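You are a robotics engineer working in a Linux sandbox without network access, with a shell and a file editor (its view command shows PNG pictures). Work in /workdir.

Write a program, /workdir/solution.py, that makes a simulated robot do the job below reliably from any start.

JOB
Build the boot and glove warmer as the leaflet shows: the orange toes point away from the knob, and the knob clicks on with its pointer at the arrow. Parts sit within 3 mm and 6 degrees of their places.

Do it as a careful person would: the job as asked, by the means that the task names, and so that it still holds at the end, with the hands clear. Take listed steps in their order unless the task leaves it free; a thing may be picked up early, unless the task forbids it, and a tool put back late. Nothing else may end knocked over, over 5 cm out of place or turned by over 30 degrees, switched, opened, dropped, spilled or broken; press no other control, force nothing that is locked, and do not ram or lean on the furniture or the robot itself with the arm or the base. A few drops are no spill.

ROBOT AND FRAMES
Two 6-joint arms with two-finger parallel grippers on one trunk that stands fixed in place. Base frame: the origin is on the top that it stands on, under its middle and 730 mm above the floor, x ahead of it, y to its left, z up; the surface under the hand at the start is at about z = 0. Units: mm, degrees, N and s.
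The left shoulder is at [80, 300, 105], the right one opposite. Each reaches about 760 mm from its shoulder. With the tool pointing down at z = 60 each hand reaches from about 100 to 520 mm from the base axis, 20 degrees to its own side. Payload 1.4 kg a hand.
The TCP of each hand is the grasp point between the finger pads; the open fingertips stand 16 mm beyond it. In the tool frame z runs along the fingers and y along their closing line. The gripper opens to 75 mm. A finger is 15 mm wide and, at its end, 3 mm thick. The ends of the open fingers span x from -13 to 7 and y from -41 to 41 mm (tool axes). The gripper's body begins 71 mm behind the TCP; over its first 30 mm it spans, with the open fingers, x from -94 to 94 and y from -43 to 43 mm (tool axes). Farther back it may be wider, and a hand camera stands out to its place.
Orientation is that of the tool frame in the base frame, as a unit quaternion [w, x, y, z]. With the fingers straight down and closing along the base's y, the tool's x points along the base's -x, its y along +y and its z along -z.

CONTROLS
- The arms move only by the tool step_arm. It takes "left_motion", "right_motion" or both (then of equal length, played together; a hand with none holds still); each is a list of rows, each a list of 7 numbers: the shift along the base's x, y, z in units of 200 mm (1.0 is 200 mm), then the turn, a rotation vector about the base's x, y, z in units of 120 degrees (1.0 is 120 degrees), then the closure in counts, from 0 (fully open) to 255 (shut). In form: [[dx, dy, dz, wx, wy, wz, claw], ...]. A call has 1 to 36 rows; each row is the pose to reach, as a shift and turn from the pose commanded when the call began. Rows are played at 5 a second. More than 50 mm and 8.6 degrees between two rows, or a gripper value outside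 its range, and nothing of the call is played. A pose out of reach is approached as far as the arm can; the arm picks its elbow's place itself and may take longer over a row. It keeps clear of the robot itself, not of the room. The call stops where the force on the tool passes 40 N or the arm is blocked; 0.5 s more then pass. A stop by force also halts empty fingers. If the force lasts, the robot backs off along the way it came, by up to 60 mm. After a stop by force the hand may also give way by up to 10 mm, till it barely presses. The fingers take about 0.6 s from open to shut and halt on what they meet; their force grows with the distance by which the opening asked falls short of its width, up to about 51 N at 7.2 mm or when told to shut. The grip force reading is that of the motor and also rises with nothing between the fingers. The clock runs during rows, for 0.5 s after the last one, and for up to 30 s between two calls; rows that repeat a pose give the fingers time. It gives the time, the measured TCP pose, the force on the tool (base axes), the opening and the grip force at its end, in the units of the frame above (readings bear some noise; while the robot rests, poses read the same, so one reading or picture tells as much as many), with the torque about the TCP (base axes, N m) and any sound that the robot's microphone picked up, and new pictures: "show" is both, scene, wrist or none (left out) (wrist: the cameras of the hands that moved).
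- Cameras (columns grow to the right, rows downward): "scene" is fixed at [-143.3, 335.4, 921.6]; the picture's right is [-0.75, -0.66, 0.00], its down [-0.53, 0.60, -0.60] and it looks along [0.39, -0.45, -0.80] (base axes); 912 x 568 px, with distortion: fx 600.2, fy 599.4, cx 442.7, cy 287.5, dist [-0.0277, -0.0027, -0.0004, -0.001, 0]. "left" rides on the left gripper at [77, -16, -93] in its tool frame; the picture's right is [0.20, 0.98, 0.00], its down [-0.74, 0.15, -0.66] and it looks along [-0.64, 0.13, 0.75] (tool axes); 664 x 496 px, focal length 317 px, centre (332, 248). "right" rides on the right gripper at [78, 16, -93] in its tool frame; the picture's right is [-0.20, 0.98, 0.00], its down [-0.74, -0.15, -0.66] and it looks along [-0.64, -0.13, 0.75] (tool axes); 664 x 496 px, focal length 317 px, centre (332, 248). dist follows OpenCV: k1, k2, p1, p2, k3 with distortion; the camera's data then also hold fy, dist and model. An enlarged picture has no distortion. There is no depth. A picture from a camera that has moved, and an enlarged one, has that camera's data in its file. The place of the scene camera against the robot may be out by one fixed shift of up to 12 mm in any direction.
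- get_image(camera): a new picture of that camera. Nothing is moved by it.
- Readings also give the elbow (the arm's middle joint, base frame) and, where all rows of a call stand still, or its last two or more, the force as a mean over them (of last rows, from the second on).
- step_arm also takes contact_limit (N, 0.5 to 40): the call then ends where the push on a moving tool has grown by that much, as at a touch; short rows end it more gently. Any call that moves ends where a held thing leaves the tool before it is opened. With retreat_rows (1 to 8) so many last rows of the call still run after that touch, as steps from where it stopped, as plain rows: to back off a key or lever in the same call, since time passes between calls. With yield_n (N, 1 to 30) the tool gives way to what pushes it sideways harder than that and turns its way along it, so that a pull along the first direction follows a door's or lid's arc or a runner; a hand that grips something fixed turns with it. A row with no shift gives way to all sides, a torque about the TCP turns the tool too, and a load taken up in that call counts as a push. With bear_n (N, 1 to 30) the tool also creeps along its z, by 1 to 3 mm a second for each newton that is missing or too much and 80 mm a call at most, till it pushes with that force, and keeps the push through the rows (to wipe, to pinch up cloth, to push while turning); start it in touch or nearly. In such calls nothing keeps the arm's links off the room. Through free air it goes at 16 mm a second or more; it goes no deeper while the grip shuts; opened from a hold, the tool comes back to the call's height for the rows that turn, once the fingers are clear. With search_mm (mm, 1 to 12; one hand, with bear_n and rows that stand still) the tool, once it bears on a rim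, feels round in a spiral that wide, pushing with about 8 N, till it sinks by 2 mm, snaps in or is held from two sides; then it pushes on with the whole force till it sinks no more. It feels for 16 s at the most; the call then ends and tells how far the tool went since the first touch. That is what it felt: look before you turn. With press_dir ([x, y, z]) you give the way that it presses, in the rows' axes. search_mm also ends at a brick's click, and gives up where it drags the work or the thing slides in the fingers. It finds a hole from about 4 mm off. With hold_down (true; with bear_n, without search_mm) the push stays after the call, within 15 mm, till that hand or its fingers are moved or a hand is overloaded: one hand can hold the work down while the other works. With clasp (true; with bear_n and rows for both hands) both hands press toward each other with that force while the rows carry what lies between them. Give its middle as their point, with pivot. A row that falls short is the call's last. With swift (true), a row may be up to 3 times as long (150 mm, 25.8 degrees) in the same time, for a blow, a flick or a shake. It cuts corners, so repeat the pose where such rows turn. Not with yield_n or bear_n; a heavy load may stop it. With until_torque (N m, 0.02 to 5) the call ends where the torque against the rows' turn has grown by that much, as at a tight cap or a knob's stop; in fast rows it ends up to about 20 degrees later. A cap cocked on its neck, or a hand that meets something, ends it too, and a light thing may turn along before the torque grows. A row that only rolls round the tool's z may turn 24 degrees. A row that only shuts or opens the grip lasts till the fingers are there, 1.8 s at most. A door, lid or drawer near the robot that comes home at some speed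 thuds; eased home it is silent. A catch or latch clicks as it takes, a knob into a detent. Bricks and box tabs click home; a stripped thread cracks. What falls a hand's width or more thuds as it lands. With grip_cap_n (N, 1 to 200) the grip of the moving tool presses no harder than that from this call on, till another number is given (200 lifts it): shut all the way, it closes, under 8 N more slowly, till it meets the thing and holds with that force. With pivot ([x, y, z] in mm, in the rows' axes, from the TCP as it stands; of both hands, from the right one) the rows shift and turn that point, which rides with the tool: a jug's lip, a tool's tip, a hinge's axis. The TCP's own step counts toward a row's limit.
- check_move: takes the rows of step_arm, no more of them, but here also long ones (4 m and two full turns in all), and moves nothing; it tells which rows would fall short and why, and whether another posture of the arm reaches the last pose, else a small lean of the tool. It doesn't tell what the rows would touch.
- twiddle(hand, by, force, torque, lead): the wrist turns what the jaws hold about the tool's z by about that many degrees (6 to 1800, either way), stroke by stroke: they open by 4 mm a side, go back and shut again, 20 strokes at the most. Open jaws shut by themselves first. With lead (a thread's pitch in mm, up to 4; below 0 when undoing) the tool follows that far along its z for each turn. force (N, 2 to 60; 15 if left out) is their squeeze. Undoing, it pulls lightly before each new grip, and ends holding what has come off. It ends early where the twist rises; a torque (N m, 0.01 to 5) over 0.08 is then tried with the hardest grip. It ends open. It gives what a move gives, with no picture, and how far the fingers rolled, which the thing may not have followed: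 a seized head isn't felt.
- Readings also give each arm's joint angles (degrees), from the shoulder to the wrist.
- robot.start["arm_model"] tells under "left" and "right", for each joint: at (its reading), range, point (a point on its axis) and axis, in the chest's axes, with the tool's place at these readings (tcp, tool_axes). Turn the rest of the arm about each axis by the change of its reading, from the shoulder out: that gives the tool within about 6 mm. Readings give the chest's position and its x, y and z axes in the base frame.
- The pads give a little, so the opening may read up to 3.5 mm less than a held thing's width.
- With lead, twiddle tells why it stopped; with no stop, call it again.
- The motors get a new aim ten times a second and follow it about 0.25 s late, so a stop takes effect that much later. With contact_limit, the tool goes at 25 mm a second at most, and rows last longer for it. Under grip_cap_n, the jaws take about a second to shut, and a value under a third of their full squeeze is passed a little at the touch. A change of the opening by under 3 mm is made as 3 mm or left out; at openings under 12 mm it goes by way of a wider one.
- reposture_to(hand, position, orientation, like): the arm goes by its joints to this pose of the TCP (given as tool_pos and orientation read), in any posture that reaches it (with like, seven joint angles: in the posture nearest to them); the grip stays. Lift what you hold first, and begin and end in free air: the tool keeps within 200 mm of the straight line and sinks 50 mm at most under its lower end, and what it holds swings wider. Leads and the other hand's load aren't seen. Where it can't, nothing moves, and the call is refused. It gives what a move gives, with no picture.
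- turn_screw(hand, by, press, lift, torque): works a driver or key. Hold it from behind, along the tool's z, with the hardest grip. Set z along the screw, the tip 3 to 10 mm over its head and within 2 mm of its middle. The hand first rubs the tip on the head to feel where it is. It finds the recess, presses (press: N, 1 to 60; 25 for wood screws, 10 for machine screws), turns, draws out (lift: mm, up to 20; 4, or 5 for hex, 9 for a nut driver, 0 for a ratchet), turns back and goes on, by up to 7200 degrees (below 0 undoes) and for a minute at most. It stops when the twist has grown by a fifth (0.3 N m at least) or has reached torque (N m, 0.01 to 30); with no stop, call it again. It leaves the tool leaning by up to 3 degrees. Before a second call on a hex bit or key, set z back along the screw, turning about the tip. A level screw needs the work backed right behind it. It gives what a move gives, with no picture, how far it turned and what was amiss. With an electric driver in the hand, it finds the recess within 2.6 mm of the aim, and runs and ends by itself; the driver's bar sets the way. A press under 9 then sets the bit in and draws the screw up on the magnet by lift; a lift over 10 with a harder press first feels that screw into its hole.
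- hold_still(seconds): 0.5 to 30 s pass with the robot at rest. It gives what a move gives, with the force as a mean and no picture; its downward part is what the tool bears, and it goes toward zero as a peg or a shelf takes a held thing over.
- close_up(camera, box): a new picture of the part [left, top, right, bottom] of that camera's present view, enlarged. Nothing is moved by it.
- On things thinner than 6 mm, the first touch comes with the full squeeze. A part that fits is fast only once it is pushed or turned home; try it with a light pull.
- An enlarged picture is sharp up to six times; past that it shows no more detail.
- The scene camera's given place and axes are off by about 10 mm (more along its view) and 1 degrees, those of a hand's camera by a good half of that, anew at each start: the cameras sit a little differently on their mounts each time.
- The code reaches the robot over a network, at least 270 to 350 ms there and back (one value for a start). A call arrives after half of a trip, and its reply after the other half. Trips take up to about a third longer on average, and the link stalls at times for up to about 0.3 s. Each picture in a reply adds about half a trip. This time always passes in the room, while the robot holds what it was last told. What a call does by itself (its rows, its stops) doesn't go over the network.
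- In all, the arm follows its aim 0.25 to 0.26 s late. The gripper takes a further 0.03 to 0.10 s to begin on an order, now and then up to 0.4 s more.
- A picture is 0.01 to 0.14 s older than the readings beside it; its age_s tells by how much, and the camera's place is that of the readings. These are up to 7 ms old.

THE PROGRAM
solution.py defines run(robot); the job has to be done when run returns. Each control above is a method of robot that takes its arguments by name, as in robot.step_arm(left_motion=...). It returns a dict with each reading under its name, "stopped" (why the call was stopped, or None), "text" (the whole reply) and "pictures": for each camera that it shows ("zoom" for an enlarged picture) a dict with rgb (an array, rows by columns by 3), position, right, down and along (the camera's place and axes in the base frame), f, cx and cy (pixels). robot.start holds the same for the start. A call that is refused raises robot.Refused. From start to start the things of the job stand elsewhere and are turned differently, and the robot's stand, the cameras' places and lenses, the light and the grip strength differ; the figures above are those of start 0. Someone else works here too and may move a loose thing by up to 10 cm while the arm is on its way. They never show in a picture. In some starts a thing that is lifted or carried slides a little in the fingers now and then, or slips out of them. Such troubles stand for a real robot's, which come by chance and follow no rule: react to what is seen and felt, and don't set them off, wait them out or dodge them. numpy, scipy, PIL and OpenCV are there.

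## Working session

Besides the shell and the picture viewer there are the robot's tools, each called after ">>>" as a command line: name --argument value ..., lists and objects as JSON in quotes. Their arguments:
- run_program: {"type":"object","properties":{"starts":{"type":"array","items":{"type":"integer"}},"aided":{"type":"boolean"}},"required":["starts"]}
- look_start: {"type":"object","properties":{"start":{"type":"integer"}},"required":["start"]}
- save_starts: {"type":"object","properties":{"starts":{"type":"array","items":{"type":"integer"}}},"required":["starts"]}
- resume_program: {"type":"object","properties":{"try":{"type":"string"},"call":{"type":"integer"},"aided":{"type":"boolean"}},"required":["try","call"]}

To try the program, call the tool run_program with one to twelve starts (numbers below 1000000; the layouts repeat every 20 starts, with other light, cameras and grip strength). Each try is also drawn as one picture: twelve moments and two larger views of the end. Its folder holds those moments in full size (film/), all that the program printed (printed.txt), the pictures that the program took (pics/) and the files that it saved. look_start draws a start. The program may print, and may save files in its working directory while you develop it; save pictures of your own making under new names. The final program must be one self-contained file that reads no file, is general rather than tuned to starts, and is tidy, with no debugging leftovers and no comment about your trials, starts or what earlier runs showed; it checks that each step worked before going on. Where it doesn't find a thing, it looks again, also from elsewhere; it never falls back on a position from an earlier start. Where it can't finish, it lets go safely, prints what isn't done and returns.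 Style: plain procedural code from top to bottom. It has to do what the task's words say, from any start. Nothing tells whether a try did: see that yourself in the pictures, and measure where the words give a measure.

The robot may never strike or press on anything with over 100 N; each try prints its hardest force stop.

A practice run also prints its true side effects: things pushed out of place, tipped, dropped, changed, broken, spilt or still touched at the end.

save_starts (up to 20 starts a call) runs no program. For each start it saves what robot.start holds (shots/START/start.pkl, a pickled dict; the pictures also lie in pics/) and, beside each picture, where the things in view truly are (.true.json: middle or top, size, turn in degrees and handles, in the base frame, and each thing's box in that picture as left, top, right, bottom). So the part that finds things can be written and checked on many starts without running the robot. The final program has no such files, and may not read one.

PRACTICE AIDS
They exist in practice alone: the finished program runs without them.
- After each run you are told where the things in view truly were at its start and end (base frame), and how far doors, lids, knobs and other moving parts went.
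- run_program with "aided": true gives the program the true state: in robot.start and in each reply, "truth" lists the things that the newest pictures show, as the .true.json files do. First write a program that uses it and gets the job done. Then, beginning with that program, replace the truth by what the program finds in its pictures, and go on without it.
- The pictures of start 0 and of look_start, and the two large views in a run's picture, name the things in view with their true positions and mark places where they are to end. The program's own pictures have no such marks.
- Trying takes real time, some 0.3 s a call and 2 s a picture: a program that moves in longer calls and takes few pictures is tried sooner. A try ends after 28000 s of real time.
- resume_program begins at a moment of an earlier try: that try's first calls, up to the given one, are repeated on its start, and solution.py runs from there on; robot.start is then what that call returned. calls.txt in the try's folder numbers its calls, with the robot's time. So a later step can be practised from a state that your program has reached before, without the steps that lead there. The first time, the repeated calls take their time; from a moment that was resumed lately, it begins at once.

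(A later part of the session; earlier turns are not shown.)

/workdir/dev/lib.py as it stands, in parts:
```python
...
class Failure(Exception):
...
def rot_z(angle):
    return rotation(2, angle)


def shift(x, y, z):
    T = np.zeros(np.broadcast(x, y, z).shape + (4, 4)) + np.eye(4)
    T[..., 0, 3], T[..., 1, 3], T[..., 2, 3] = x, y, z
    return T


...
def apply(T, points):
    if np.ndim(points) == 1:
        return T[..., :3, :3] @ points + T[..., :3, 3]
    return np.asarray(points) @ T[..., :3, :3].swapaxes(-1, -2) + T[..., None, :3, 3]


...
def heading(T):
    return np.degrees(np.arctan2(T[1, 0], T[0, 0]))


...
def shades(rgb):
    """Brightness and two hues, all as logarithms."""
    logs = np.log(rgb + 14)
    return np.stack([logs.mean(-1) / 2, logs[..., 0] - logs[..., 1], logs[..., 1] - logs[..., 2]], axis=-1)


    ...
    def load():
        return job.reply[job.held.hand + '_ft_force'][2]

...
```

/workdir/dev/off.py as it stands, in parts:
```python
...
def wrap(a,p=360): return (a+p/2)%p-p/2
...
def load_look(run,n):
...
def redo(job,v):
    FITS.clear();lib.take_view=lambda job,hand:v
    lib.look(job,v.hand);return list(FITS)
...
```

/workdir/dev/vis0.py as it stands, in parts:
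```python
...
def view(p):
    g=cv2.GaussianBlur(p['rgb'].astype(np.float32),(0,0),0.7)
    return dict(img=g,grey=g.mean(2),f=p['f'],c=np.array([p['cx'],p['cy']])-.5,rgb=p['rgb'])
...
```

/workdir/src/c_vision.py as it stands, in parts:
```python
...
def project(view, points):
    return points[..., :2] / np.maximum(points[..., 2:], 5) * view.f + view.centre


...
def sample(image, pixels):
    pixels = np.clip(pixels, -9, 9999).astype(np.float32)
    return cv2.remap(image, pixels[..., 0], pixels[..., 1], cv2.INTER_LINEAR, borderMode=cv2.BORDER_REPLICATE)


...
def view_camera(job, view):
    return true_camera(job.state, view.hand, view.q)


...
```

```bash
cd /workdir && sed -n 420,520p src/f_task.py && cat tmp/odd.py && cat tmp/z1.py && ls runs
```

```text
        follow(job, hand, [solve_joints(hand, raised)])
        for q in SURVEY:
            follow(job, hand, [q])
            views.append(take_view(job, hand))
    study_survey(job, views)


def next_things(job, kind):
    """The parts to choose from: those of this kind, but first any that should be moved out of the warmer's way."""
    for thing in job.things:
        if thing.kind in PARTS and not thing.checked:
            thing.checked = True
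            if hemmed_in(job, thing):
                return [thing]
    return [thing for thing in job.things if thing.kind == kind]


def advance(job, kind):
    """Take the next step with a part of this kind."""
    find_all(job)
    if job.held is None:
        pick(job, choose_pick(job, next_things(job, kind)))
    elif job.held.kind == kind and (seat := choose_seat(job)):
        fit_on_seat(job, *seat)
    else:
        set_down(job, *choose_place(job))


def install(job, kind):
    """Fill all the seats for one kind of part."""
    troubles = 0
    for _ in range(18 + 6 * len(job.seats[kind])):
        if not job.seats[kind]:
            return
        try:
            advance(job, kind)
        except Trouble as trouble:
            print(f'{kind}: {trouble}')
            troubles += 1
        if troubles > 8:
            break
    raise Failure(f'a {kind} could not be fitted')


def new_job(robot):
    job = SimpleNamespace(robot=robot, state=np.tile(ARM_MEAN, 2), spread=np.diag(np.tile(ARM_SPREAD, 2) ** 2),
                          things=[], base=None, held=None, done=[], charts={}, glare={}, bare=np.zeros(MAP_CELLS, bool),
                          play={hand: np.zeros(6) for hand in SIDE}, opening=dict.fromkeys(SIDE, 75.0),
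                          gripping=dict.fromkeys(SIDE, False), seats={kind: list(part.seats) for kind, part in PARTS.items()},
                          refused={hand: np.zeros((0, 6)) for hand in SIDE}, hints=[], searched=np.zeros(MAP_CELLS), heard='',
                          random=np.random.default_rng(0))
    note_reply(job, robot.start)
    return job


def let_go(job):
    """Put down the held part: on a free place if the arm gets there, else on whatever is under it."""
    try:
        set_down(job, *choose_place(job))
    except Trouble:
        if job.held:
            for _ in range(4):
                press(job, 2, 25)
            draw_back(job, job.held.hand, job.held.kind, held_pose(job), job.held.width)


def clear_hands(job):
    """Leave both hands empty and away from the warmer."""
    for _ in range(3):
        try:
            if job.held:
                let_go(job)
            for hand in SIDE:
                travel(job, hand, PARKED)
            return
        except Trouble as trouble:
            print(f'Clearing the hands: {trouble}')


def run(robot):
    job = new_job(robot)
    try:
        survey(job)
        for kind in PARTS:
            install(job, kind)
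    except (Failure, Trouble, np.linalg.LinAlgError) as reason:
        print(f'Stopped: {reason}')
    clear_hands(job)
    unfitted = [f'{len(seats)} x {kind}' for kind, seats in job.seats.items() if seats]
    print('Not fitted: ' + ', '.join(unfitted) if unfitted else 'The warmer is built.')
import sys,re,glob
# only the unusual events of each trace: odd.py run-prefix
for f in sorted(glob.glob(f'runs/{sys.argv[1]}*/trace.txt')):
    L=open(f).read().split('\n');out=[];kind='';last='';bases=[];la=0
    for l in L:
        w=l.split()
        if l.startswith('LOOK_AT'): la+=1
        elif l.startswith(('PICK','TROUBLE','done')) and la: out.append('look*%d'%la);la=0
        if l.startswith('PICK'):
            if last=='PICK' or 'TIGHT' in l or 'STANCE' in l: out.append(('re' if last=='PICK' else '')+re.sub(r'\s+',' ',l).replace(' nozzle','').replace(' tube',''))
            last='PICK'
        elif l.startswith('SET_DOWN'):
            if last=='PUSH': out.append('SET_DOWN after push '+w[1])
            last='SET'
        elif l.startswith('PUSH_HOME'):
            if last=='PUSH': out.append('rePUSH '+w[1])
            last='PUSH';kind=w[2];z0=float(re.search(r'\[(.*?)\]',l).group(1).split()[2])
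        elif l.startswith('TROUBLE'): out.append(l[:70]);last=''
        elif 'bear_n' in l and ' part ' in l and last=='PUSH':
            n=int(re.search(r'bear_n=(\d+)',l).group(1));z=float(re.search(r'part \[(.*?)\]',l).group(1).split()[2])-z0
            if n in (8,12,30) or n>1 and kind not in ('filter','knob'): out.append('%s:%s %d→%.1f'%(w[0],kind,n,z))
        elif l.startswith('SEATED'):
            last=''
            if 'None' in l: out.append('SEATED None '+w[1]);continue
            e=[float(x) for x in re.search(r'\[(.*?)\]',l).group(1).split()]
            if abs(e[2])>2 or max(abs(e[3]),abs(e[4]))>2.5 or abs(e[5])>2.5 and w[1] in('knob','boot','filter'): out.append('SEATED %s %s'%(w[1],e))
        elif l.startswith('   base') and 'yaw' in l:
            b=re.search(r' true (.*) tilt',l).group(1)
            if b not in bases:
                bases.append(b)
                if len(bases)>1: out.append('BASE '+b)
        elif 'stopped' in l and 'left the tool' not in l and 'search' not in l: out.append(w[0]+' '+l[l.index('stopped'):][:80])
    print(f.split('/')[1][4:],'|',' ; '.join(out[:30]),'|',L[-2][:40])
# model zone gap at the boundary reported by check_move in ordinary runs
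import sys;sys.path.insert(0,'dev')
from off import *
import re
def zone_gaps(hand,q,opening,other_q=PARKED):
    balls=hand_balls(hand,opening);links=link_poses(hand,q[None])
    c=np.concatenate([apply(links[-1],balls[:,:3])]+[apply(links[l],[at]) for l,at,_ in ARM_BALLS],axis=1)[0];r=np.r_[balls[:,3],[b[2] for b in ARM_BALLS]]
    names=[str(tuple(b.astype(int).tolist())) for b in balls]+[str(b) for b in ARM_BALLS];out=[]
    for i,z in enumerate(STAND_ZONES):
        g=room_to_zones([z],np.eye(4),c)-r;out.append((g.min(),'stand%d'%i,names[g.argmin()]))
    for i,z in enumerate(ARM_ZONES):
        g=room_to_zones([z],links[1][0],c[:len(balls)])-r[:len(balls)];out.append((g.min(),'own%d'%i,names[g.argmin()]))
        g=room_to_zones([z],link_poses(OTHER[hand],other_q)[1],c)-r;out.append((g.min(),'oth%d'%i,names[g.argmin()]))
    return sorted(out)
if __name__=='__main__':
  for run in sys.argv[1:]:
    seen=[]
    for n,name,kw,r in load_calls(run):
        if name=='step_arm': last=r;continue
        hand=list(kw)[0].split('_')[0];rows=np.array(kw[hand+'_motion']);now=tool_pose(hand,read_joints(last,hand))
        m=re.search(r"row (\d+): the arm would meet.*?short by ([\d.]+)",r['text'])
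        if not m: continue
        k=int(m.group(1))-1;d=np.linalg.norm(rows[k,:3]-rows[k-1,:3])*200;row=rows[k]+(rows[k-1]-rows[k])*min(1,float(m.group(2))/d)
        T=pose(Rotation.from_rotvec(row[3:6]*120,degrees=True).as_matrix()@now[:3,:3],now[:3,3]+200*row[:3]);q=solve_joints(hand,T)
        if any(abs(q-s).max()<3 for s in seen): continue
        seen.append(q);op=75*(1-row[6]/255);g=zone_gaps(hand,q,op);g2=zone_gaps(hand,q,last[hand+'_grip_width'])
        if len(seen)<22: print(n,hand[0],k+1,q.round().astype(int),'%.1f %s %s'%g[0],'| %.1f %s %s'%g[1],'| op %.0f now %.0f: %.1f'%(op,last[hand+'_grip_width'],g2[0][0]))
001_start0
003_start1
003_start2
004_start1
004_start4
005_start1
006_start0
006_start19
006_start23
006_start24
006_start27
006_start31
006_start35
006_start38
007_start19
008_start19
008_start37
009_start19
009_start22
009_start26
010_start40
010_start41
010_start42
010_start43
011_start44
011_start45
011_start46
011_start47
011_start48
011_start49
011_start50
011_start51
011_start52
011_start53
012_start10
012_start2
012_start4
012_start7
013_start54
013_start55
013_start56
013_start57
013_start58
013_start59
013_start67
013_start68
014_start60
014_start61
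014_start62
014_start63
014_start69
014_start70
014_start72
014_start73
019_start62
019_start63
019_start69
019_start74
019_start77
019_start92
020_start112
020_start76
020_start78
020_start83
020_start87
020_start88
020_start89
020_start92
```

```bash
cd /workdir && for s in 88 78; do echo == $s; awk '/^PICK knob/{p=1} p{print} /^SEATED knob/{if(p) exit}' runs/020_start$s/trace.txt | cut -c1-200 | grep -v '^   base' | tail -32; done; cat src/z_debug.py | sed -n 1,170p | grep -n "def \|permitted" 
```

```text
== 88
== 78
10:def say(*a, loud=False):
17:    def __init__(self, robot):
20:    def __getattr__(self, name):
21:        def call(**kw):
46:def snapshot(job):
51:def fit_pose(*a):
57:def truth_of(kind, T):
67:def take_view(job, hand):
82:def table_colour(job, views):
89:def look(job, hand, *a, **k):
103:def traced(name, text):
106:    def outer(job, *a, **k):
124:def measure_seated(job, view, kind, seat):
131:def advance(job, kind):
140:def new_job(robot):
146:def survey(job):
163:def run(robot):
```

```bash
cd /workdir && for s in 88 78; do echo == $s; awk '/^PICK.*knob/{p=1} p{print} /^SEATED knob/{if(p) exit}' runs/020_start$s/trace.txt | cut -c1-180 | tail -26; done; sed -n 100,170p src/z_debug.py
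```

```text
== 88
  c90 t212.4 r n2 [ 222.2 -200.7  109.1] part [-45.5  -0.1  89.3] F [-0.1  0.3  1.4] w 29.0   
  c91 t213.4 r n1 [ 221.8 -200.3  109.1] part [-46.    0.3  89.3] F [ 0.6 -0.3  0.7] w 29.0   
 LOOK 27 0.3s seen ['ba', 'bo', 'sh'] shares 1.00/24 0.89/326 0.99/184 1.00/21 0.00/0 play [ 0.06 -0.02 -0.03 -0.02 -0.11  0.06] unsure []
   held slip [-0.3 -0.1 -0.8  0.1  0.8  0. ] in base [-46.9   1.6  90. ] axis [-0.   0.5] head -178.1 est-true [13.3 -0.7  0. ] true [208.0, -198.0, 99.0] yaw -91.0 tilt 1
   base [ 268.2 -200.4  360. ] est-true [13.1 -0.4  1.9] true [255.0, -200.0, 39.0] yaw -90.0 tilt 0
  c92 t215.1 r n2 [ 221.  -200.7   97.7] part [-47.1  -0.2  78.6] F [-0.4  0.5  0.7] w 29.0   
  c93 t216.1 r n1 [ 221.2 -200.4   97.8] part [-46.8   0.2  78.6] F [-0.1  1.4  0.5] w 29.0   
 LOOK 28 0.3s seen ['ba', 'bo', 'sh'] shares 1.00/23 0.87/267 1.00/186 1.00/20 play [ 0.14 -0.   -0.02  0.02 -0.09 -0.05] unsure []
   held slip [-0.3 -0.  -1.   0.   1.4 -0. ] in base [-47.4   0.4  78.7] axis [0.1 1. ] head -178.3 est-true [12.9  0.2  0.7] true [208.0, -200.0, 87.0] yaw -92.0 tilt 1
   base [ 268.2 -200.5  359.9] est-true [13.2 -0.5  1.9] true [255.0, -200.0, 39.0] yaw -90.0 tilt 0
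  c94 t217.7 r n2 [ 222.9 -201.1   93.1] part [-45.3  -0.3  74.1] F [0.6 1.  0.6] w 29.0   
  c95 t219.3 r n4 [ 222.6 -201.2   87.9] part [-45.6  -0.4  68.9] F [0.6 2.5 7.1] w 29.0   
  c96 t221.3 r n6 [ 222.5 -201.1   87.8] part [-45.7  -0.3  68.8] F [0.4 2.5 9.4] w 29.0 bear_n=8  
  c97 t223.7 r n5 [ 222.  -201.    82.4] part [-46.1   0.   63.4] F [-0.4 -0.2  0. ] w 29.0 bear_n=12 search_mm=3 stopped in row 5 (right hand): it sank and bears again, or is held
  c98 t226.1 r n8 [ 222.4 -200.8   80. ] part [-45.5   0.3  61. ] F [-0.3  1.2 16.4] w 29.0 bear_n=16  
  c99 t228.5 r n8 [ 222.1 -200.7   79.2] part [-45.8   0.5  60.1] F [ 0.1  2.5 22.2] w 29.0 bear_n=22  heard: snap
  c100 t230.9 r n8 [ 222.1 -200.8   79.5] part [-45.9   0.3  60.5] F [-0.8  0.7  5.9] w 29.0 bear_n=1  
  c101 t231.9 r n1 [ 222.1 -200.7   79.7] part [-45.9   0.4  60.7] F [-1.7 -0.4  2.6] w 29.0   
  c102 t232.9 r n1 [ 221.6 -200.6   79.8] part [-46.4   0.5  60.8] F [-2.2 -0.4 -1.4] w 29.0   
  c103 t234.0 r n1 [ 221.9 -200.8   79.8] part [-46.1   0.3  60.8] F [-2.4 -1.3 -0.1] w 29.0   
  c104 t235.8 r n3 [ 222.3 -200.6   79.9]  F [-0.9 -0.7 -0.2] w 52.0   
  c105 t237.2 r n3 [ 222.3 -200.5  112.8]  F [-0.9  0.8 -0.7] w 52.0   
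  c106 t238.3 r n1 [ 222.4 -200.5  112.8]  F [ 1.   0.  -0.5] w 52.0   
 LOOK 30 0.2s seen ['ba', 'bo', 'sh', 'lo'] shares 0.89/338 0.99/184 1.00/48 1.00/24 play [ 0.   -0.   -0.    0.03 -0.1   0.04] unsure []
   base [ 268.3 -200.6  359.9] est-true [13.2 -0.6  1.9] true [255.0, -200.0, 39.0] yaw -90.0 tilt 0
SEATED knob [ 0.1  0.1  0.9 -0.1  0.3 -4.4] 0.96/25 est-true [13.3 -0.5  0. ] true [209.0, -200.0, 69.0] yaw -94.0 tilt 0
== 78
  c74 t173.4 r n13 [ 274.9 -300.1  248.9] part [ 82.8 -48.9 227.3] F [ 2.2 -1.   2.6] w 28.3   
  c75 t176.8 r n13 [ 155.1 -251.9  233.7] part [-35.1   8.6 215.1] F [-0.4  0.1  1.1] w 28.3   
  c76 t178.6 r n5 [ 153.1 -253.1  112.7] part [-47.2  -0.8  89.6] F [ 0.1 -0.4  1. ] w 28.3   
  c77 t179.7 r n1 [ 153.1 -253.2  112.8] part [-47.2  -0.9  89.7] F [-1.2 -0.2  0.4] w 28.3   
 LOOK 25 0.2s seen ['ba', 'lo'] shares 1.00/24 0.96/316 1.00/20 play [ 0.07  0.01  0.02 -0.01  0.   -0.02] unsure []
   held slip [-0.5 -0.  -1.2  0.1  0.9  0. ] in base [-47.5  -0.9  89.7] axis [ 0.1 -0.3] head -178.1 est-true [-4.  -1.6 -0.3] true [157.0, -251.0, 99.0] yaw -90.0 tilt 1
   base [ 200.5 -251.7  360. ] est-true [-4.6 -1.7  1.9] true [205.0, -250.0, 39.0] yaw -90.0 tilt 0
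  c78 t181.3 r n2 [ 154.4 -251.8  100.7] part [-46.1   0.3  77.9] F [-0.4  0.6  0.6] w 28.3   
  c79 t182.3 r n1 [ 154.3 -251.9  100.7] part [-46.1   0.2  77.9] F [0.5 0.7 0.8] w 28.3   
 LOOK 26 0.2s seen ['ba'] shares 1.00/25 0.96/280 play [ 0.02  0.03  0.02 -0.03 -0.    0.01] unsure []
   held slip [-0.5 -0.  -1.2  0.   1.1  0. ] in base [-46.1   0.2  77.8] axis [0.4 0.3] head -179.6 est-true [-4.6 -1.5 -0.2] true [159.0, -250.0, 87.0] yaw -92.0 tilt 1
   base [ 200.5 -251.7  360. ] est-true [-4.6 -1.7  1.9] true [205.0, -250.0, 39.0] yaw -90.0 tilt 0
  c80 t183.9 r n2 [ 154.  -250.8   96.6] part [-46.4   1.2  73.9] F [ 1.8 -0.1  1.1] w 28.3   
  c81 t184.9 r n1 [ 154.9 -252.2   97.2] part [-45.4   0.   74.5] F [-0.7 -1.1 -2. ] w 28.3   
  c82 t186.5 r n4 [ 154.4 -252.7   87.6] part [-45.9  -0.4  64.9] F [-0.2 -0.9  0.6] w 28.3   
  c83 t187.7 r n2 [ 154.6 -252.3   83.8] part [-45.7   0.   61. ] F [-1.3  0.9  8.8] w 28.3   
  c84 t190.2 r n8 [ 154.  -252.3   81.8] part [-46.2   0.1  59. ] F [-0.6  1.8 15.9] w 28.3 bear_n=16  heard: snap
  c85 t192.6 r n8 [ 154.3 -252.1   82.3] part [-46.    0.3  59.5] F [-1.5  1.3  4.9] w 28.3 bear_n=1  
  c86 t193.6 r n1 [ 154.2 -252.2   83. ] part [-46.1   0.2  60.2] F [-0.5  1.3 -0.3] w 28.3   
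  c87 t194.6 r n1 [ 154.3 -252.1   82.9] part [-46.    0.2  60.1] F [-0.6  1.   0.6] w 28.3   
  c88 t196.4 r n3 [ 154.6 -252.4   82.9]  F [-0.5 -0.3 -0.7] w 52.4   
  c89 t197.8 r n3 [ 154.3 -252.   113.4]  F [ 0.4 -0.2 -0.6] w 52.4   
  c90 t198.8 r n1 [ 154.4 -252.   113.4]  F [ 0.  -1.2 -0.5] w 52.4   
 LOOK 28 0.2s seen ['ba', 'lo'] shares 0.95/350 0.98/44 play [-0.08 -0.01 -0.    0.02  0.03  0.03] unsure []
   base [ 200.4 -251.6  360.1] est-true [-4.6 -1.6  1.9] true [205.0, -250.0, 39.0] yaw -90.0 tilt 0
SEATED knob [ 0.2  0.1  1.4 -0.1  0.3 -3. ] 1.00/27 est-true [-4.6 -1.7  0. ] true [159.0, -250.0, 69.0] yaw -93.0 tilt 0
    return view


def traced(name, text):
    inner = globals()[name]

    def outer(job, *a, **k):
        say('%s c%d' % (name.upper().replace('GRASP', 'PICK'), DBG.n), text(job, *a))
        t0 = time.process_time()
        r = inner(job, *a, **k)
        if name.startswith('choose'):
            say('  (%.1fs)' % (time.process_time() - t0))
        return r
    globals()[name] = outer


traced('grasp', lambda job, p: '%s %s at %s tilt %.0f $%.0f%s%s' % (p.thing.kind, p.hand, job.state[p.thing.slot].astype(int), lean(p.hold @ TOOL_DOWN) * np.sign(1e-6 - p.hold[2, 0]), getattr(p, 'cost', 0), ' TIGHT%d' % p.skew * (p.margin < 3), ' STANCE %.1f w%d' % (p.thing.stance[2, 2], p.width) if p.thing.stance[2, 2] < .9 else ''))
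traced('set_down', lambda job, goal, spot: goal[:3, 3])
traced('push_home', lambda job, goal: '%s %s' % (job.held.kind, goal[:3, 3]))
traced('choose_pick', lambda job, things: things[0].kind)
traced('choose_seat', lambda job: '')
traced('choose_place', lambda job: '')
traced('look_at', lambda job, spot: '%s missing %s' % (spot, {k: missing(job, k) for k in NEEDED if missing(job, k)}))
_measure_seated = measure_seated
def measure_seated(job, view, kind, seat):
    e = _measure_seated(job, view, kind, seat)
    say('SEATED', kind, None if e is None else to_twist(e), '%.2f/%d' % (DBG.fits[-1].share, DBG.fits[-1].count), truth_of(kind, thing_pose(job.state, job.base) @ seat))
    return e


_advance = advance
def advance(job, kind):
    try:
        _advance(job, kind)
    except Trouble as t:
        say('TROUBLE c%d' % DBG.n, t)
        raise


_new_job = new_job
def new_job(robot):
    DBG.job = _new_job(Spy(robot))
    return DBG.job


_survey = survey
def survey(job):
    if DBG.resume:
        d = pickle.load(open(DBG.resume, 'rb'))
        vars(job).update(d['job'])
        for t in job.things:
            t.extras = [(SHAPES[min(SHAPES, key=lambda k: abs(SHAPES[k].high - f.high).sum())], T) for f, T in t.extras]
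        DBG.tables, DBG.n = d['tables'], d['call']
        job.charts = {h: colour_chart(t) for h, t in d['tables'].items()}
        look(job, d['hand'])
        return
    _survey(job)
    for t in job.things:
        say('THING', t.kind, job.state[t.slot], '?' * int(t.unsure))
    say('missing', {k: missing(job, k) for k in NEEDED if missing(job, k)})


_run = run
def run(robot):
    t0 = time.time()
    try:
        _run(robot)
    except Exception:
        say(traceback.format_exc())
        print(traceback.format_exc().strip().split('\n')[-1])
    say('done', len(DBG.job.done), 'calls', DBG.n, 'looks', DBG.looks, 'real %.0f s' % (time.time() - t0), 'cpu %.0f' % time.process_time(), loud=True)
```

```bash
cd /workdir && grep -n "^def " src/c_vision.py src/d_detect.py && awk '/^def measure_held/{p=1} /^def measure_seated/{q=1} p{print} ' src/d_detect.py src/c_vision.py | head -70; awk '/^def fit_pose/{p=1;print;next} /^def /{p=0} p{print}' src/c_vision.py; grep -n -A14 "knob" src/b_models.py | sed -n 1,60p
```

```text
src/c_vision.py:5:def make_view(picture, reply, hand):
src/c_vision.py:13:def project(view, points):
src/c_vision.py:17:def in_picture(view, pixels, border=4):
src/c_vision.py:21:def sample(image, pixels):
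src/c_vision.py:26:def blocked(part, eye, points, margin):
src/c_vision.py:41:def hidden_by(bodies, eye, points, margin, spare=None):
src/c_vision.py:52:def outline(part, eye, step):
src/c_vision.py:70:def visible_edges(view, T, bodies, screens):
src/c_vision.py:98:def edges_in_view(view, T, edges):
src/c_vision.py:106:def edge_jacobian(view, T, edges, points, normals):
src/c_vision.py:113:def find_edges(view, pixels, normals, signs, reach):
src/c_vision.py:130:def slope_field(view, blur):
src/c_vision.py:143:def rough_fit(view, T, edges, spread):
src/c_vision.py:168:def fit_pose(view, guess, spread, edges_at):
src/c_vision.py:205:def extras_of(job, kind, stance):
src/c_vision.py:210:def headless(kind, stance):
src/c_vision.py:215:def add_thing(job, kind, x, y, turn, stance, doubt):
src/c_vision.py:223:def placed(T, bodies):
src/c_vision.py:227:def own_bodies(thing):
src/c_vision.py:231:def thing_bodies(job, thing):
src/c_vision.py:235:def table_bodies(job, but=None, doubtful=True):
src/c_vision.py:240:def robot_bodies(job, view):
src/c_vision.py:248:def held_bodies(job, view):
src/c_vision.py:255:def view_camera(job, view):
src/c_vision.py:259:def measure(job, view, model, used, edges_at, doubt=None):
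src/c_vision.py:272:def absorb(job, view, fit):
src/c_vision.py:290:def calibrate_on_fingers(job, view):
src/c_vision.py:297:def screens_of(job, view, thing):
src/c_vision.py:303:def measure_thing(job, view, thing, doubt=None):
src/c_vision.py:316:def pointer_angle(view, T):
src/c_vision.py:329:def measure_held(job, view):
src/c_vision.py:351:def measure_seated(job, view, kind, seat):
src/d_detect.py:21:def from_above(view, camera, image, height):
src/d_detect.py:29:def shades(rgb):
src/d_detect.py:35:def table_colour(job, views):
src/d_detect.py:56:def colour_chart(table):
src/d_detect.py:72:def colour_masks(view, chart):
src/d_detect.py:77:def fill(canvas, pixels):
src/d_detect.py:82:def disc(radius):
src/d_detect.py:86:def cells_of(points):
src/d_detect.py:91:def footprints(bodies, margin):
src/d_detect.py:100:def silhouette(view, bodies):
src/d_detect.py:111:def evidence_for(job, view, colours):
src/d_detect.py:119:def match_shadow(evidence, height, eye, points, play):
src/d_detect.py:138:def candidates(job, view, kind):
src/d_detect.py:176:def missing(job, kind):
src/d_detect.py:182:def plausible(kind, stance, view, fit):
src/d_detect.py:191:def confirm(job, view, rivals):
src/d_detect.py:221:def middle_of(job, thing):
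src/d_detect.py:225:def apart(job, thing, other):
src/d_detect.py:229:def detect(job, view, seen):
src/d_detect.py:244:def appearance(job, view, thing):
src/d_detect.py:257:def loosened(job, hand, thing):
src/d_detect.py:266:def track(job, view, thing):
src/d_detect.py:293:def forget(job, thing):
src/d_detect.py:298:def map_table(job, view):
src/d_detect.py:309:def study(job, view):
def measure_held(job, view):
    """Find the part between the fingers, where it may have slid along the pads or swung between them."""
    held, mount = job.held, true_mount(job.state, view.hand)
    screens = [(hand_shape(view.opening), inverse(mount))] + placed(inverse(view_camera(job, view)), table_bodies(job))
    fits = []
    for looseness in (1, 3, 6):
        slip = to_twist(held.pose @ inverse(held.unslipped)) * (1, 0, 1, 0, 1, 0)
        A = sensitivity(lambda twist: from_twist(twist) @ held.unslipped, slip, np.arange(6))
        spread = A @ np.diag(np.square([2 * looseness, 0.4, 2 * looseness, 0.7, 3 * looseness, 0.7])) @ A.T
        fits.append(fit_pose(view, inverse(mount) @ from_twist(slip) @ held.unslipped, spread,
                             lambda T: visible_edges(view, T, [(SHAPES[held.kind], np.eye(4))], screens)))
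        if fits[-1].share > 0.8:
            break
    fit = fits[np.argmax([fit.share - 0.05 * number for number, fit in enumerate(fits)])]
    held.seen = fit.share > 0.5
    if held.seen:
        held.pose = mount @ fit.pose
        if held.kind == 'knob':
            turn = rot_z(pointer_angle(view, fit.pose) or 0)
            held.pose, held.unslipped = held.pose @ turn, held.unslipped @ turn


def measure_seated(job, view, kind, seat):
    """Pose of a fitted part against its seat on the base, or None if the view doesn't show it there."""
    back, base = inverse(view_camera(job, view)), thing_pose(job.state, job.base)
    others = [body for body in table_bodies(job) if gap(body[1], base @ seat)[0] > 1]
    screens = placed(back, robot_bodies(job, view) + others)
    fit = fit_pose(view, back @ base @ seat, np.diag(np.square([0.6, 0.6, 3, 1.5, 1.5, 3])),
                   lambda T: visible_edges(view, T, [(SHAPES[kind], np.eye(4))], screens))
    if fit.share < 0.5:
        return None
    turn = pointer_angle(view, fit.pose) if kind == 'knob' else None
    return inverse(back @ base @ seat) @ fit.pose @ rot_z(turn or 0)
def fit_pose(view, guess, spread, edges_at):
    """Refine a pose in the camera's frame, given the covariance of its twist and a function that lists its edges.

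    The result has the pose, the share of the edges that were found and the picture's information about the twist.
    """
    result = SimpleNamespace(pose=guess, share=0.0, count=0)
    edges = edges_at(guess)
    if len(edges) < 12:
        return result
    stiffness = np.linalg.inv(spread + 1e-9 * np.eye(6))
    T = guess @ from_twist(rough_fit(view, guess, edges, spread))
    for number, reach in enumerate((5, 4, 3, 3, 2, 2, 2)):
        if number in (0, 3):
            edges = edges_at(T)
            if len(edges) < 12:
                return result
        points, pixels, normals = edges_in_view(view, T, edges)
        offsets, found = find_edges(view, pixels, normals, edges[:, 6], reach)
        J = edge_jacobian(view, T, edges, points, normals)
        noise = (0.8 ** 2 + (0.3 * view.f / points[:, 2]) ** 2) * max(1, len(edges) / 150)
        tolerance = np.hypot(0.35 * reach, 0.2 * view.f / points[:, 2])
        astray, step = to_twist(inverse(guess) @ T), np.zeros(6)
        for _ in range(5):
            weights = found / noise / (1 + ((offsets - J @ step) / tolerance / 1.5) ** 2) ** 2
            information, pull = J.T @ (J * weights[:, None]), J.T @ (weights * offsets)
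            step = np.linalg.solve(information + stiffness, pull - stiffness @ astray)
        T = T @ from_twist(step)
    good = found & (abs(offsets - J @ step) < 1.2 * tolerance)
    return SimpleNamespace(pose=T, share=good.mean(), count=good.sum(), edges=edges, good=good,
                           information=information, pull=pull - information @ step,
                           spread=np.linalg.inv(information + stiffness))


# ---------------------------------------------------------------- keeping track of things
# A thing has a kind, a slot in the state, a stance (its pose at the origin with heading 0) and a
# list of the bodies that are attached to it. It is unsure until it is seen from near or from two sides.

125:    'knob': shape([turned([(15, 0), (15, 8), (14.2, 17), (13.5, 18)])], colours=['pale'], round=True),
126-    'short tube': tube_shape(70, 'black'),
127-    'long tube': tube_shape(100, 'pale'),
128-    'glove nozzle': shape([turned([(20.4, 0), (21, 0.6), (21, 28), (18.5, 44), (14, 59), (12.5, 62.5), (10, 64)])],
129-                          colours=['yellow'], round=True),
130-    'boot nozzle': boot_shape(),
131-}
132-
133-
134-def resting(kind, turns):
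135-    """Poses of a part that lies on the table, turned in these ways, with its middle over the origin."""
136-    form = SHAPES[kind]
137-    return [shift(*-apply(T, form.middle)[:2], -apply(T, form.points)[:, 2].min()) @ T for T in turns]
138-
139-
--
144:    'knob': resting('knob', rot_y([0, 93, 180])),
145-    'short tube': resting('short tube', rot_y([0, 90, 180])),
146-    'glove nozzle': resting('glove nozzle', rot_y([0, 90, 103])),
147-    'long tube': resting('long tube', rot_y([0, 90, 180])),
148-    'boot nozzle': [np.eye(4)] + resting('boot nozzle', [*rot_y([-90, 177, 54]), *rot_x([90, -90])]),
149-}
150-
151-# A finger's outer front edge and inner back edge as (x, distance from the pad, z) in the tool frame.
152-FINGER_FRONT = [(6.9, 2.6, 15.6), (6.8, 5, 3.1), (6.9, 7.4, -11.1), (7.2, 10.4, -19.2), (7.1, 16.7, -33.9), (7.1, 19.6, -41)]
153-FINGER_BACK = [(6.2, 0.1, 15.5), (-3.9, 0.1, 15.4), (-15.4, 0.1, 3), (-20.6, 0.4, -2.8), (-42.4, 1.8, -27)]
154-FINGER_PIECES = [
155-    [(7, 0, 16), (7, 3, 16), (-4, 0, 16), (-4, 3, 16), (7, 0, -11), (7, 7.5, -11), (-28, 0, -11), (-28, 6, -11)],
156-    [(7, 0, -11), (7, 7.5, -11), (-28, 0, -11), (-28, 6, -11), (9, 0, -41), (9, 20, -41), (-56, 0, -41), (-56, 15, -41)],
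157-    [(9, 0, -41), (9, 20, -41), (-56, 0, -41), (-56, 15, -41), (14, 0, -66), (14, 22, -66), (-78, 0, -66), (-78, 22, -66)]]
158-
```

```bash
cd /workdir && sed -n 314,328p src/c_vision.py; cat dev/off.py | head -50; sed -n 60,100p src/z_debug.py; for f in runs/0{14,19,20}_*/trace.txt; do awk -v f=$f '/^PUSH_HOME.*knob/{p=1} p&&/held slip/{match($0,/head [-0-9.]+/);h=substr($0,RSTART+5,RLENGTH-5);match($0,/yaw [-0-9.]+/);y=substr($0,RSTART+4,RLENGTH-4); s=s" "((h+360)%360-180)"/"(y+90)} /^SEATED knob/{if(p){match($0,/\[[^]]*\]/);n=split(substr($0,RSTART+1,RLENGTH-2),a," ");match($0,/yaw [-0-9.]+/);y=substr($0,RSTART+4,RLENGTH-4);print f, s, "| seated", a[n], y+90; exit}}' $f; done
```

```text
def pointer_angle(view, T):
    """Direction of the red pointer on a knob that has the pose T in the camera's frame, or None."""
    angles, radii = np.arange(0, 360, 2), np.arange(4, 12.5, 0.5)
    points = apply(T @ rot_z(angles), np.c_[radii, 0 * radii, 18 + 0 * radii])
    redness = shades(sample(view.image, project(view, points)))[..., 1].mean(1)
    redness -= np.median(redness)
    if redness.max() < 0.1:
        return None
    peak = angles[redness.argmax()]
    offsets = (angles - peak + 180) % 360 - 180
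    return peak + np.average(offsets, weights=np.maximum(redness - redness.max() / 3, 0) * (abs(offsets) < 45))


import sys,pickle,time;sys.path.insert(0,'/workdir/dev')
import lib;from lib import *
np.set_printoptions(precision=1,suppress=True,linewidth=170)
def newjob():
    return SimpleNamespace(state=np.tile(ARM_MEAN,2),spread=np.diag(np.tile(ARM_SPREAD,2)**2),things=[],done=[],held=None,base=None,hints=[],searched=np.zeros(MAP_CELLS),refused={h:np.zeros((0,6)) for h in SIDE},charts={},glare=dict(left=0,right=0),bare=np.zeros(MAP_CELLS,bool))
def survey_log(run):
    L=pickle.load(open(f'/workdir/runs/{run}/log.pkl','rb'));V=[]
    for k,d,kw in L:
        if k=='go' and d['pictures']:
            h=kw['h'];v=make_view(d['pictures'][h],d,h);V.append(v)
    return V,L[-1][2]['truth']
def draw(v,fits,k=2,gamma=.7):
    im=cv2.resize((255*(np.clip(v.image,0,255)/255)**gamma).astype('u1')[...,::-1],None,fx=k,fy=k,interpolation=cv2.INTER_CUBIC)
    for f in fits:
        if not hasattr(f,'edges'): continue
        P,uv,n=edges_in_view(v,f.pose,f.edges)
        for u,m,g in zip((uv+.5)*k-.5,n,f.good):
            cv2.circle(im,tuple((u*16).astype(int)),16,(0,255,0) if g else (0,0,255),-1,cv2.LINE_AA,4)
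    return im
def classes(v):
    C=dict(table=(120,170,190),pale=(255,255,255),black=(0,0,0),blue=(200,80,0),orange=(0,110,255),yellow=(0,255,255),brown=(20,60,110),red=(0,0,200),navy=(100,0,0))
    im=sum(v.masks[k][...,None]*np.array(c) for k,c in C.items())+(1-sum(v.masks.values()))[...,None]*np.array((200,0,200))
    return im.clip(0,255).astype('u1')
FITS=[]
_fp=lib.fit_pose
def fp(*a):
    r=_fp(*a);r.view=a[0];FITS.append(r);return r
lib.fit_pose=fp
RUNS=['006_start%d'%i for i in (23,24,27,31,35,38,19,0)]
KIND={'air filter':'filter','timer knob':'knob','filter rest':'rest','warmer base':'base'}
def true_part(t):
    k=KIND.get(t['name'],t['name'])
    if k not in SHAPES: return None
    turn={'base':90,'filter':90,'rest':90,'boot nozzle':90,'knob':-90}.get(k,0)
    T=shift(*t['centre'][:2],t['foot_top_z'][0])@rot_z(t['yaw']+turn)
    if k=='boot nozzle': T=T@shift(-15.5,0,0)
    return SimpleNamespace(kind=k,pose=T)
def wrap(a,p=360): return (a+p/2)%p-p/2
def compare(job,tr):
    P=[p for p in map(true_part,tr) if p and p.kind!='rest'];s='';used=[]
    for p in P:
        c=[(np.linalg.norm(job.state[t.slot][:2]-p.pose[:2,3]),i) for i,t in enumerate(job.things) if t.kind==p.kind]
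        if not c or min(c)[0]>35: s+=' MISS[%s %s]'%(p.kind,p.pose[:2,3]);continue
        d,i=min(c);used.append(i);t=job.things[i];s+=' %s%s:%.0f'%(p.kind[:2],'?'*int(t.unsure),d)
        if p.kind in('base','boot nozzle','filter'): s+='/%.0f'%wrap(job.state[t.slot][2]-heading(p.pose),180 if p.kind=='filter' else 360)
    for i,t in enumerate(job.things):
        if i not in used: s+=' FALSE[%s %s]'%(t.kind,job.state[t.slot])
    return s
def mapim(job):
    im=np.where(job.bare[...,None],(150,200,220),(60,60,60)).astype('u1')
    if not o:
        return ''
    t = DBG.truth[min(o)[1]]
    return 'est-true %s true %s yaw %s tilt %s' % (c - t['centre'], t['centre'], t['yaw'], t['tilt'])


_take_view = take_view
def take_view(job, hand):
    view = _take_view(job, hand)
    DBG.looks += 1
    pic = job.reply['pictures'][hand]
    reply = {k: v for k, v in job.reply.items() if k not in ('pictures', 'text')}
    call, zoom = DBG.n, None
    if DBG.zoom and job.held and DBG.zoom(job):
        z = job.robot.close_up(camera=hand, box=[170, 60, 500, 306])['pictures']['zoom']
        zoom = dict(z, rgb=cv2.imencode('.png', z['rgb'])[1])
    pickle.dump(dict(job=snapshot(job), hand=hand, call=call, zoom=zoom, reply=reply, picture={k: v for k, v in pic.items() if k != 'rgb'},
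                     jpg=cv2.imencode('.png', pic['rgb'])[1], tables=getattr(DBG, 'tables', None)), open('look%03d.pkl' % DBG.looks, 'wb'))
    return view


_table_colour = table_colour
def table_colour(job, views):
    t = _table_colour(job, views)
    DBG.tables = {**getattr(DBG, 'tables', {}), views[0].hand: t}
    return t


_look = look
def look(job, hand, *a, **k):
    DBG.fits = []
    t0 = time.process_time()
    view = _look(job, hand, *a, **k)
    say(' LOOK %d %.1fs seen' % (DBG.looks, time.process_time() - t0), [t.kind[:2] for t in view.seen], 'shares', ' '.join('%.2f/%d' % (f.share, f.count) for f in DBG.fits[:7]), 'play', np.array2string(job.play[hand], precision=2), 'unsure', [t.kind for t in job.things if t.unsure])
    if job.held and job.held.hand == hand:
        P = held_pose(job)
        B = inverse(thing_pose(job.state, job.base)) @ P
        say('   held slip', to_twist(job.held.pose @ inverse(job.held.unslipped)), 'in base', B[:3, 3], 'axis', np.degrees(B[:2, 2]), 'head %.1f' % heading(B), truth_of(job.held.kind, P))
    if DBG.truth and job.base:
        say('   base', job.state[job.base.slot], truth_of('base', thing_pose(job.state, job.base)))
    return view
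runs/014_start60/trace.txt  0.5/1 -0.5/0 | seated -0.6 0
runs/014_start61/trace.txt  0.7/-1 0.1/-2 | seated -2.3 -2
runs/014_start62/trace.txt  1.6/0 -0.8/-2 | seated -2. -1
runs/014_start69/trace.txt  0.2/1 0.2/1 | seated -0.2 0
runs/014_start70/trace.txt  0.5/-1 0.2/-2 | seated -2.2 -2
runs/014_start72/trace.txt  -1.4/-1 0/0 | seated 0.3 0
runs/014_start73/trace.txt  -0.4/0 0.3/1 | seated 0.9 1
runs/019_start62/trace.txt  0.7/-1 1/-1 | seated -3.8 -3
runs/019_start63/trace.txt  1.3/0 -0.5/-1 | seated -2.2 -1
runs/019_start69/trace.txt  0/0 0.7/0 | seated -1.3 -1
runs/019_start74/trace.txt  0.3/1 0.4/1 | seated 0.8 1
runs/019_start77/trace.txt  -0.2/0 0.4/1 | seated 0.9 1
runs/020_start112/trace.txt  0.3/-1 0.1/-1 | seated -0.8 -1
runs/020_start76/trace.txt  0.6/0 -0.1/0 | seated -0.4 0
runs/020_start78/trace.txt  1.9/0 0.4/-2 | seated -3. -3
runs/020_start83/trace.txt  0.9/0 0.5/-1 | seated -2. -2
runs/020_start87/trace.txt  0.2/0 0.1/0 | seated -1. -1
runs/020_start88/trace.txt  1.9/-1 1.7/-2 | seated -4.4 -4
runs/020_start92/trace.txt  0.3/0 0.3/0 | seated -0.4 -1
```

```bash
cd /workdir && sed -n 50,100p dev/off.py; cat > tmp/n1.py <<'E'
import sys;sys.path.insert(0,'dev')
from off import *
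ims=[]
for run,n in [('020_start88',28),('020_start88',30),('020_start78',26),('020_start78',28)]:
    d=pickle.load(open(f'runs/{run}/look{n:03d}.pkl','rb'));im=cv2.imdecode(d['jpg'],1)
    x,y=(300,170) 
    ims.append(cv2.resize(im[120:290,240:410,::-1],None,fx=3,fy=3,interpolation=cv2.INTER_CUBIC))
cv2.imwrite('tmp/b.png',np.vstack([np.hstack(ims[:2]),np.hstack(ims[2:])]))
E
python3 tmp/n1.py
```

```text
    im=np.where(job.bare[...,None],(150,200,220),(60,60,60)).astype('u1')
    for f,T in table_bodies(job):
        for p in f.pieces: cv2.polylines(im,[cv2.convexHull(((apply(T,p.points)[:,:2]-MAP_CORNER)/CELL)[:,::-1].astype('i4'))],True,(0,0,255))
    return im[::-1,::-1]
_CH={}
def load_look(run,n):
    import glob
    d=pickle.load(open(glob.glob(f'/workdir/runs/{run}*/look%03d.pkl'%n)[0],'rb'));job=SimpleNamespace(**d['job']);job.charts={};job.glare=getattr(job,'glare',dict(left=0,right=0));job.hints=getattr(job,'hints',[]);job.searched=getattr(job,'searched',np.zeros(MAP_CELLS))
    for h,t in (d['tables'] or {}).items():
        if tuple(t) not in _CH: _CH[tuple(t)]=colour_chart(t)
        job.charts[h]=_CH[tuple(t)]
    for t in job.things:
        if not isinstance(getattr(t,'failures',0),dict): t.failures=dict(left=0,right=0)
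        t.extras=[(SHAPES[min(SHAPES,key=lambda k:abs(SHAPES[k].high-f.high).sum())],T) for f,T in t.extras]
    pic=dict(d['picture'],rgb=cv2.imdecode(d['jpg'],1));job.reply=d['reply']
    v=make_view(pic,d['reply'],d['hand']);v.rgb=pic['rgb'];v.pic=pic;v.call=d['call'];v.reply=d['reply']
    return job,v
def redo(job,v):
    FITS.clear();lib.take_view=lambda job,hand:v
    lib.look(job,v.hand);return list(FITS)
def layout_truth(n):
    import glob,json
    tr={}
    for f in sorted(glob.glob(f'/workdir/shots/{n%20}/pics/*.true.json')):
        d=json.load(open(f))
        for t in (d if isinstance(d,list) else d['things']): tr[(t['name'],tuple(t['centre']))]=t
    return list(tr.values())
def survey_views(run):
    import os,glob
    n=int(run.split('start')[1])
    if os.path.exists(f'/workdir/runs/{run}/log.pkl'): V,tr=survey_log(run)
    else:
        V=[];tr=[]
        for i in range(1,13):
            d=pickle.load(open(f'/workdir/runs/{run}/look%03d.pkl'%i,'rb'));V.append(make_view(dict(d['picture'],rgb=cv2.imdecode(d['jpg'],1)),d['reply'],d['hand']));tr+=d['reply'].get('truth',[])
    u={}
    for t in tr+layout_truth(n): u.setdefault((t['name'],round(t['centre'][0]/8),round(t['centre'][1]/8)),t)
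    out=[]
    for t in u.values():
        if not any(o['name']==t['name'] and np.linalg.norm(np.subtract(o['centre'],t['centre']))<10 for o in out): out.append(t)
    return V,out
def load_calls(run):
    import glob
    f=open(glob.glob(f'/workdir/runs/{run}*/calls.pkl')[0],'rb');L=[]
    try:
        while 1: L.append(pickle.load(f))
    except EOFError: pass
    return L
```

View /workdir/tmp/b.png

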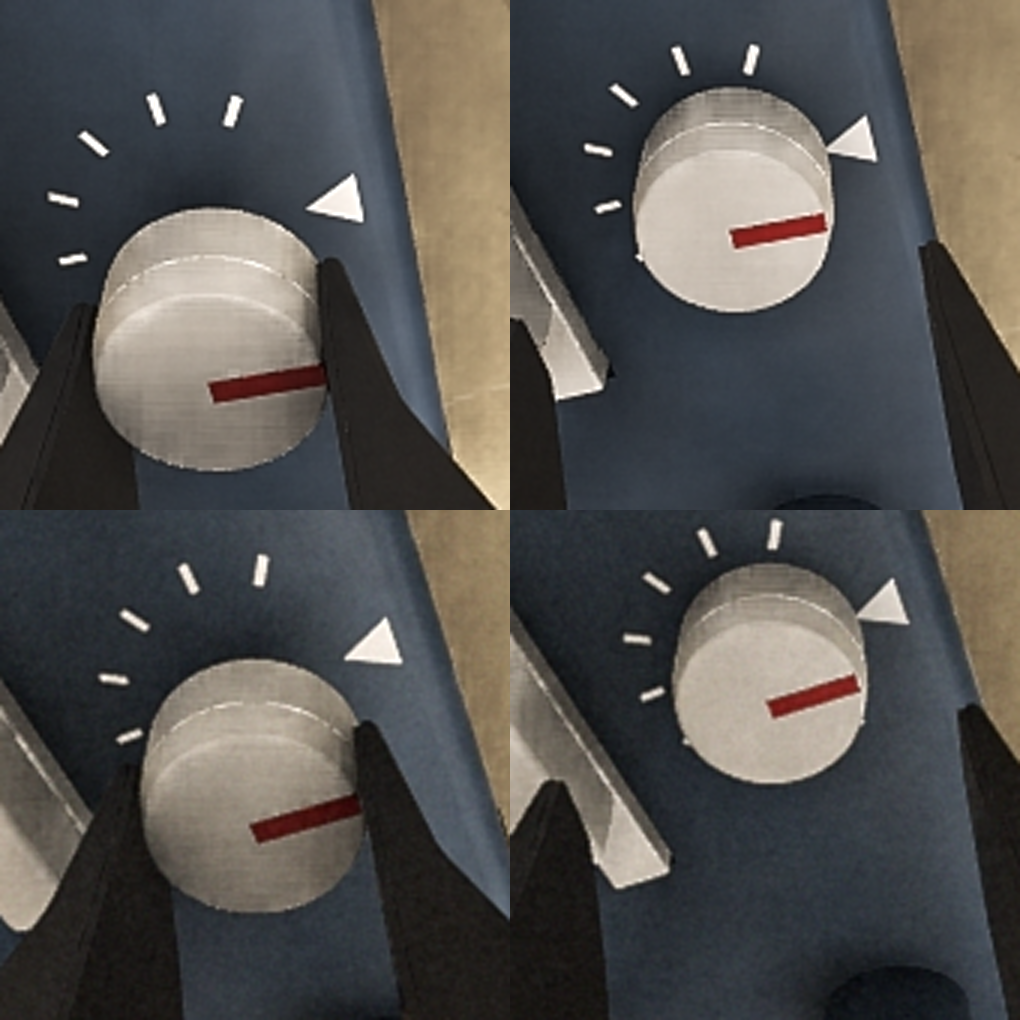

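```bash
cd /workdir && grep -n "pointer_angle" src/*.py && sed -n 303,314p src/c_vision.py && cat > tmp/n2.py <<'E'
import sys;sys.path.insert(0,'dev')
from off import *
import glob,re
old=lib.pointer_angle
def new(view,T):
    def redness(frames):
        return shades(sample(view.image, project(view, apply(T @ frames, np.c_[radii, 0 * radii, 18 + 0 * radii]))))[..., 1]
    angles, radii, sideways = np.arange(0, 360, 2), np.arange(2, 12.5, 0.5), np.linspace(-4, 4, 33)
    around = redness(rot_z(angles))[:, 4:].mean(1)
    if around.max() - np.median(around) < 0.1:
        return None
    strip = redness(rot_z(angles[around.argmax()]) @ shift(0, sideways, 0)) - np.median(around)
    weights = np.maximum(strip - strip.max(0) / 3, 1e-6)
    return angles[around.argmax()] + np.degrees(np.polyfit(radii, sideways @ weights / weights.sum(0), 1, w=weights.sum(0))[0])
REC=[]
def both(view,T):
    a,b=old(view,T),new(view,T);REC.append((T,a,b));return a
lib.pointer_angle=both
R=[]
for f in sorted(glob.glob('runs/01[349]*/trace.txt')+glob.glob('runs/020*/trace.txt')):
    run=f.split('/')[1];L=open(f).read().split('\n');on=False;out=[]
    for l in L:
        if re.match('PICK.* knob',l): on=True
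        if on and l.startswith(' LOOK'):
            n=int(l.split()[1])
            try: job,v=load_look(run,n)
            except Exception: continue
            REC.clear()
            try: redo(job,v)
            except Exception as e: continue
            tr=[t for t in v.reply.get('truth',[]) if t['name']=='timer knob']
            if REC and tr and REC[0][1] is not None and REC[0][2] is not None:
                T,a,b=REC[0];C=view_camera(job,v);y=tr[0]['yaw']-90
                e=[wrap(heading(C@T@rot_z(x))-y) for x in (a,b)];R.append((job.held is not None,T[2,3],*e));out.append('%s%.1f/%.1f'%('h'*(job.held is not None),*e))
        if on and (l.startswith('SEATED') or re.match('PICK.* short',l)): break
    print(run[4:],' '.join(out[:12]))
R=np.array(R)
for name,m in (('held',R[:,0]==1),('near',(R[:,0]==0)&(R[:,1]<190)),('far',(R[:,0]==0)&(R[:,1]>=190))):
    if m.any(): print(name,m.sum(),'rms',np.sqrt((R[m,2:]**2).mean(0)).round(2),'max',abs(R[m,2:]).max(0))
E
OMP_NUM_THREADS=1 python3 tmp/n2.py | tail -14
```

```text
src/c_vision.py:316:def pointer_angle(view, T):
src/c_vision.py:347:            turn = rot_z(pointer_angle(view, fit.pose) or 0)
src/c_vision.py:360:    turn = pointer_angle(view, fit.pose) if kind == 'knob' else None
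src/d_detect.py:187:        return (pointer_angle(view, fit.pose @ inverse(stance)) is None) == (stance[2, 2] < 0)
src/d_detect.py:280:                job.state[thing.slot][2] += pointer_angle(view, fit.pose) or 0
def measure_thing(job, view, thing, doubt=None):
    """Fit a thing on the table. Small things tell less about the camera's pose than their edges suggest."""
    def model(state):
        return inverse(true_camera(state, view.hand, view.q + state[..., -6:])) @ thing_pose(state, thing)

    screens = screens_of(job, view, thing)
    fit = measure(job, view, model, np.r_[ARM_STATE[view.hand], thing.slot, -6:0],
                  lambda T: visible_edges(view, T, own_bodies(thing), screens), doubt)
    if fit.count and thing.kind != 'base':
        fit.information, fit.pull = 0.3 * fit.information, 0.3 * fit.pull
    return fit

start74 -0.2/-0.2 -0.2/-0.0 -0.1/0.0 h-0.7/-0.2 h-1.1/-1.1 h-0.9/-0.0
start77 -1.0/0.0 0.4/0.2 0.6/-0.0 h0.5/0.4 h-0.1/-0.1 h-0.6/-0.3
start92 -0.1/1.1
start112 1.4/0.5 0.7/0.7 0.8/0.5 h21.2/4.4 h17.9/2.7 h19.9/3.1 -0.7/-0.8
start76 -0.3/0.1 0.0/-0.3 1.1/0.8 h0.1/0.6 h0.8/-0.0 h0.1/-0.8
start78 -0.6/-0.4 -0.4/-0.1 -0.5/-0.1 h0.7/0.4 h1.9/0.0 h2.4/0.6
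start83 -0.3/-0.6 -0.1/-0.6 0.0/-0.5 h-1.1/-1.1 h-0.7/-0.5 h-1.1/-0.7 -0.1/-0.4 -0.1/-0.3 -0.4/-0.1 -1.1/-0.3 h0.3/-0.2 h0.7/-0.3
start87 -0.6/0.0 -0.5/0.4 -0.4/0.2 h-0.1/-0.2 h0.6/0.4 h0.5/0.6
start88 0.9/0.2 -0.2/0.3 -0.4/-0.1 h0.6/-0.1 h2.9/0.6 h3.6/0.4
start89 
start92 0.4/1.1 0.6/0.3 -0.4/0.2 h16.8/10.3 h18.2/10.9 h18.8/9.7 0.3/0.4
held 76 rms [5.4 2.3] max [21.2 10.9]
near 82 rms [0.7 0.6] max [2.1 1.9]
far 2 rms [17.3  5.5] max [18.6  7.7]
```

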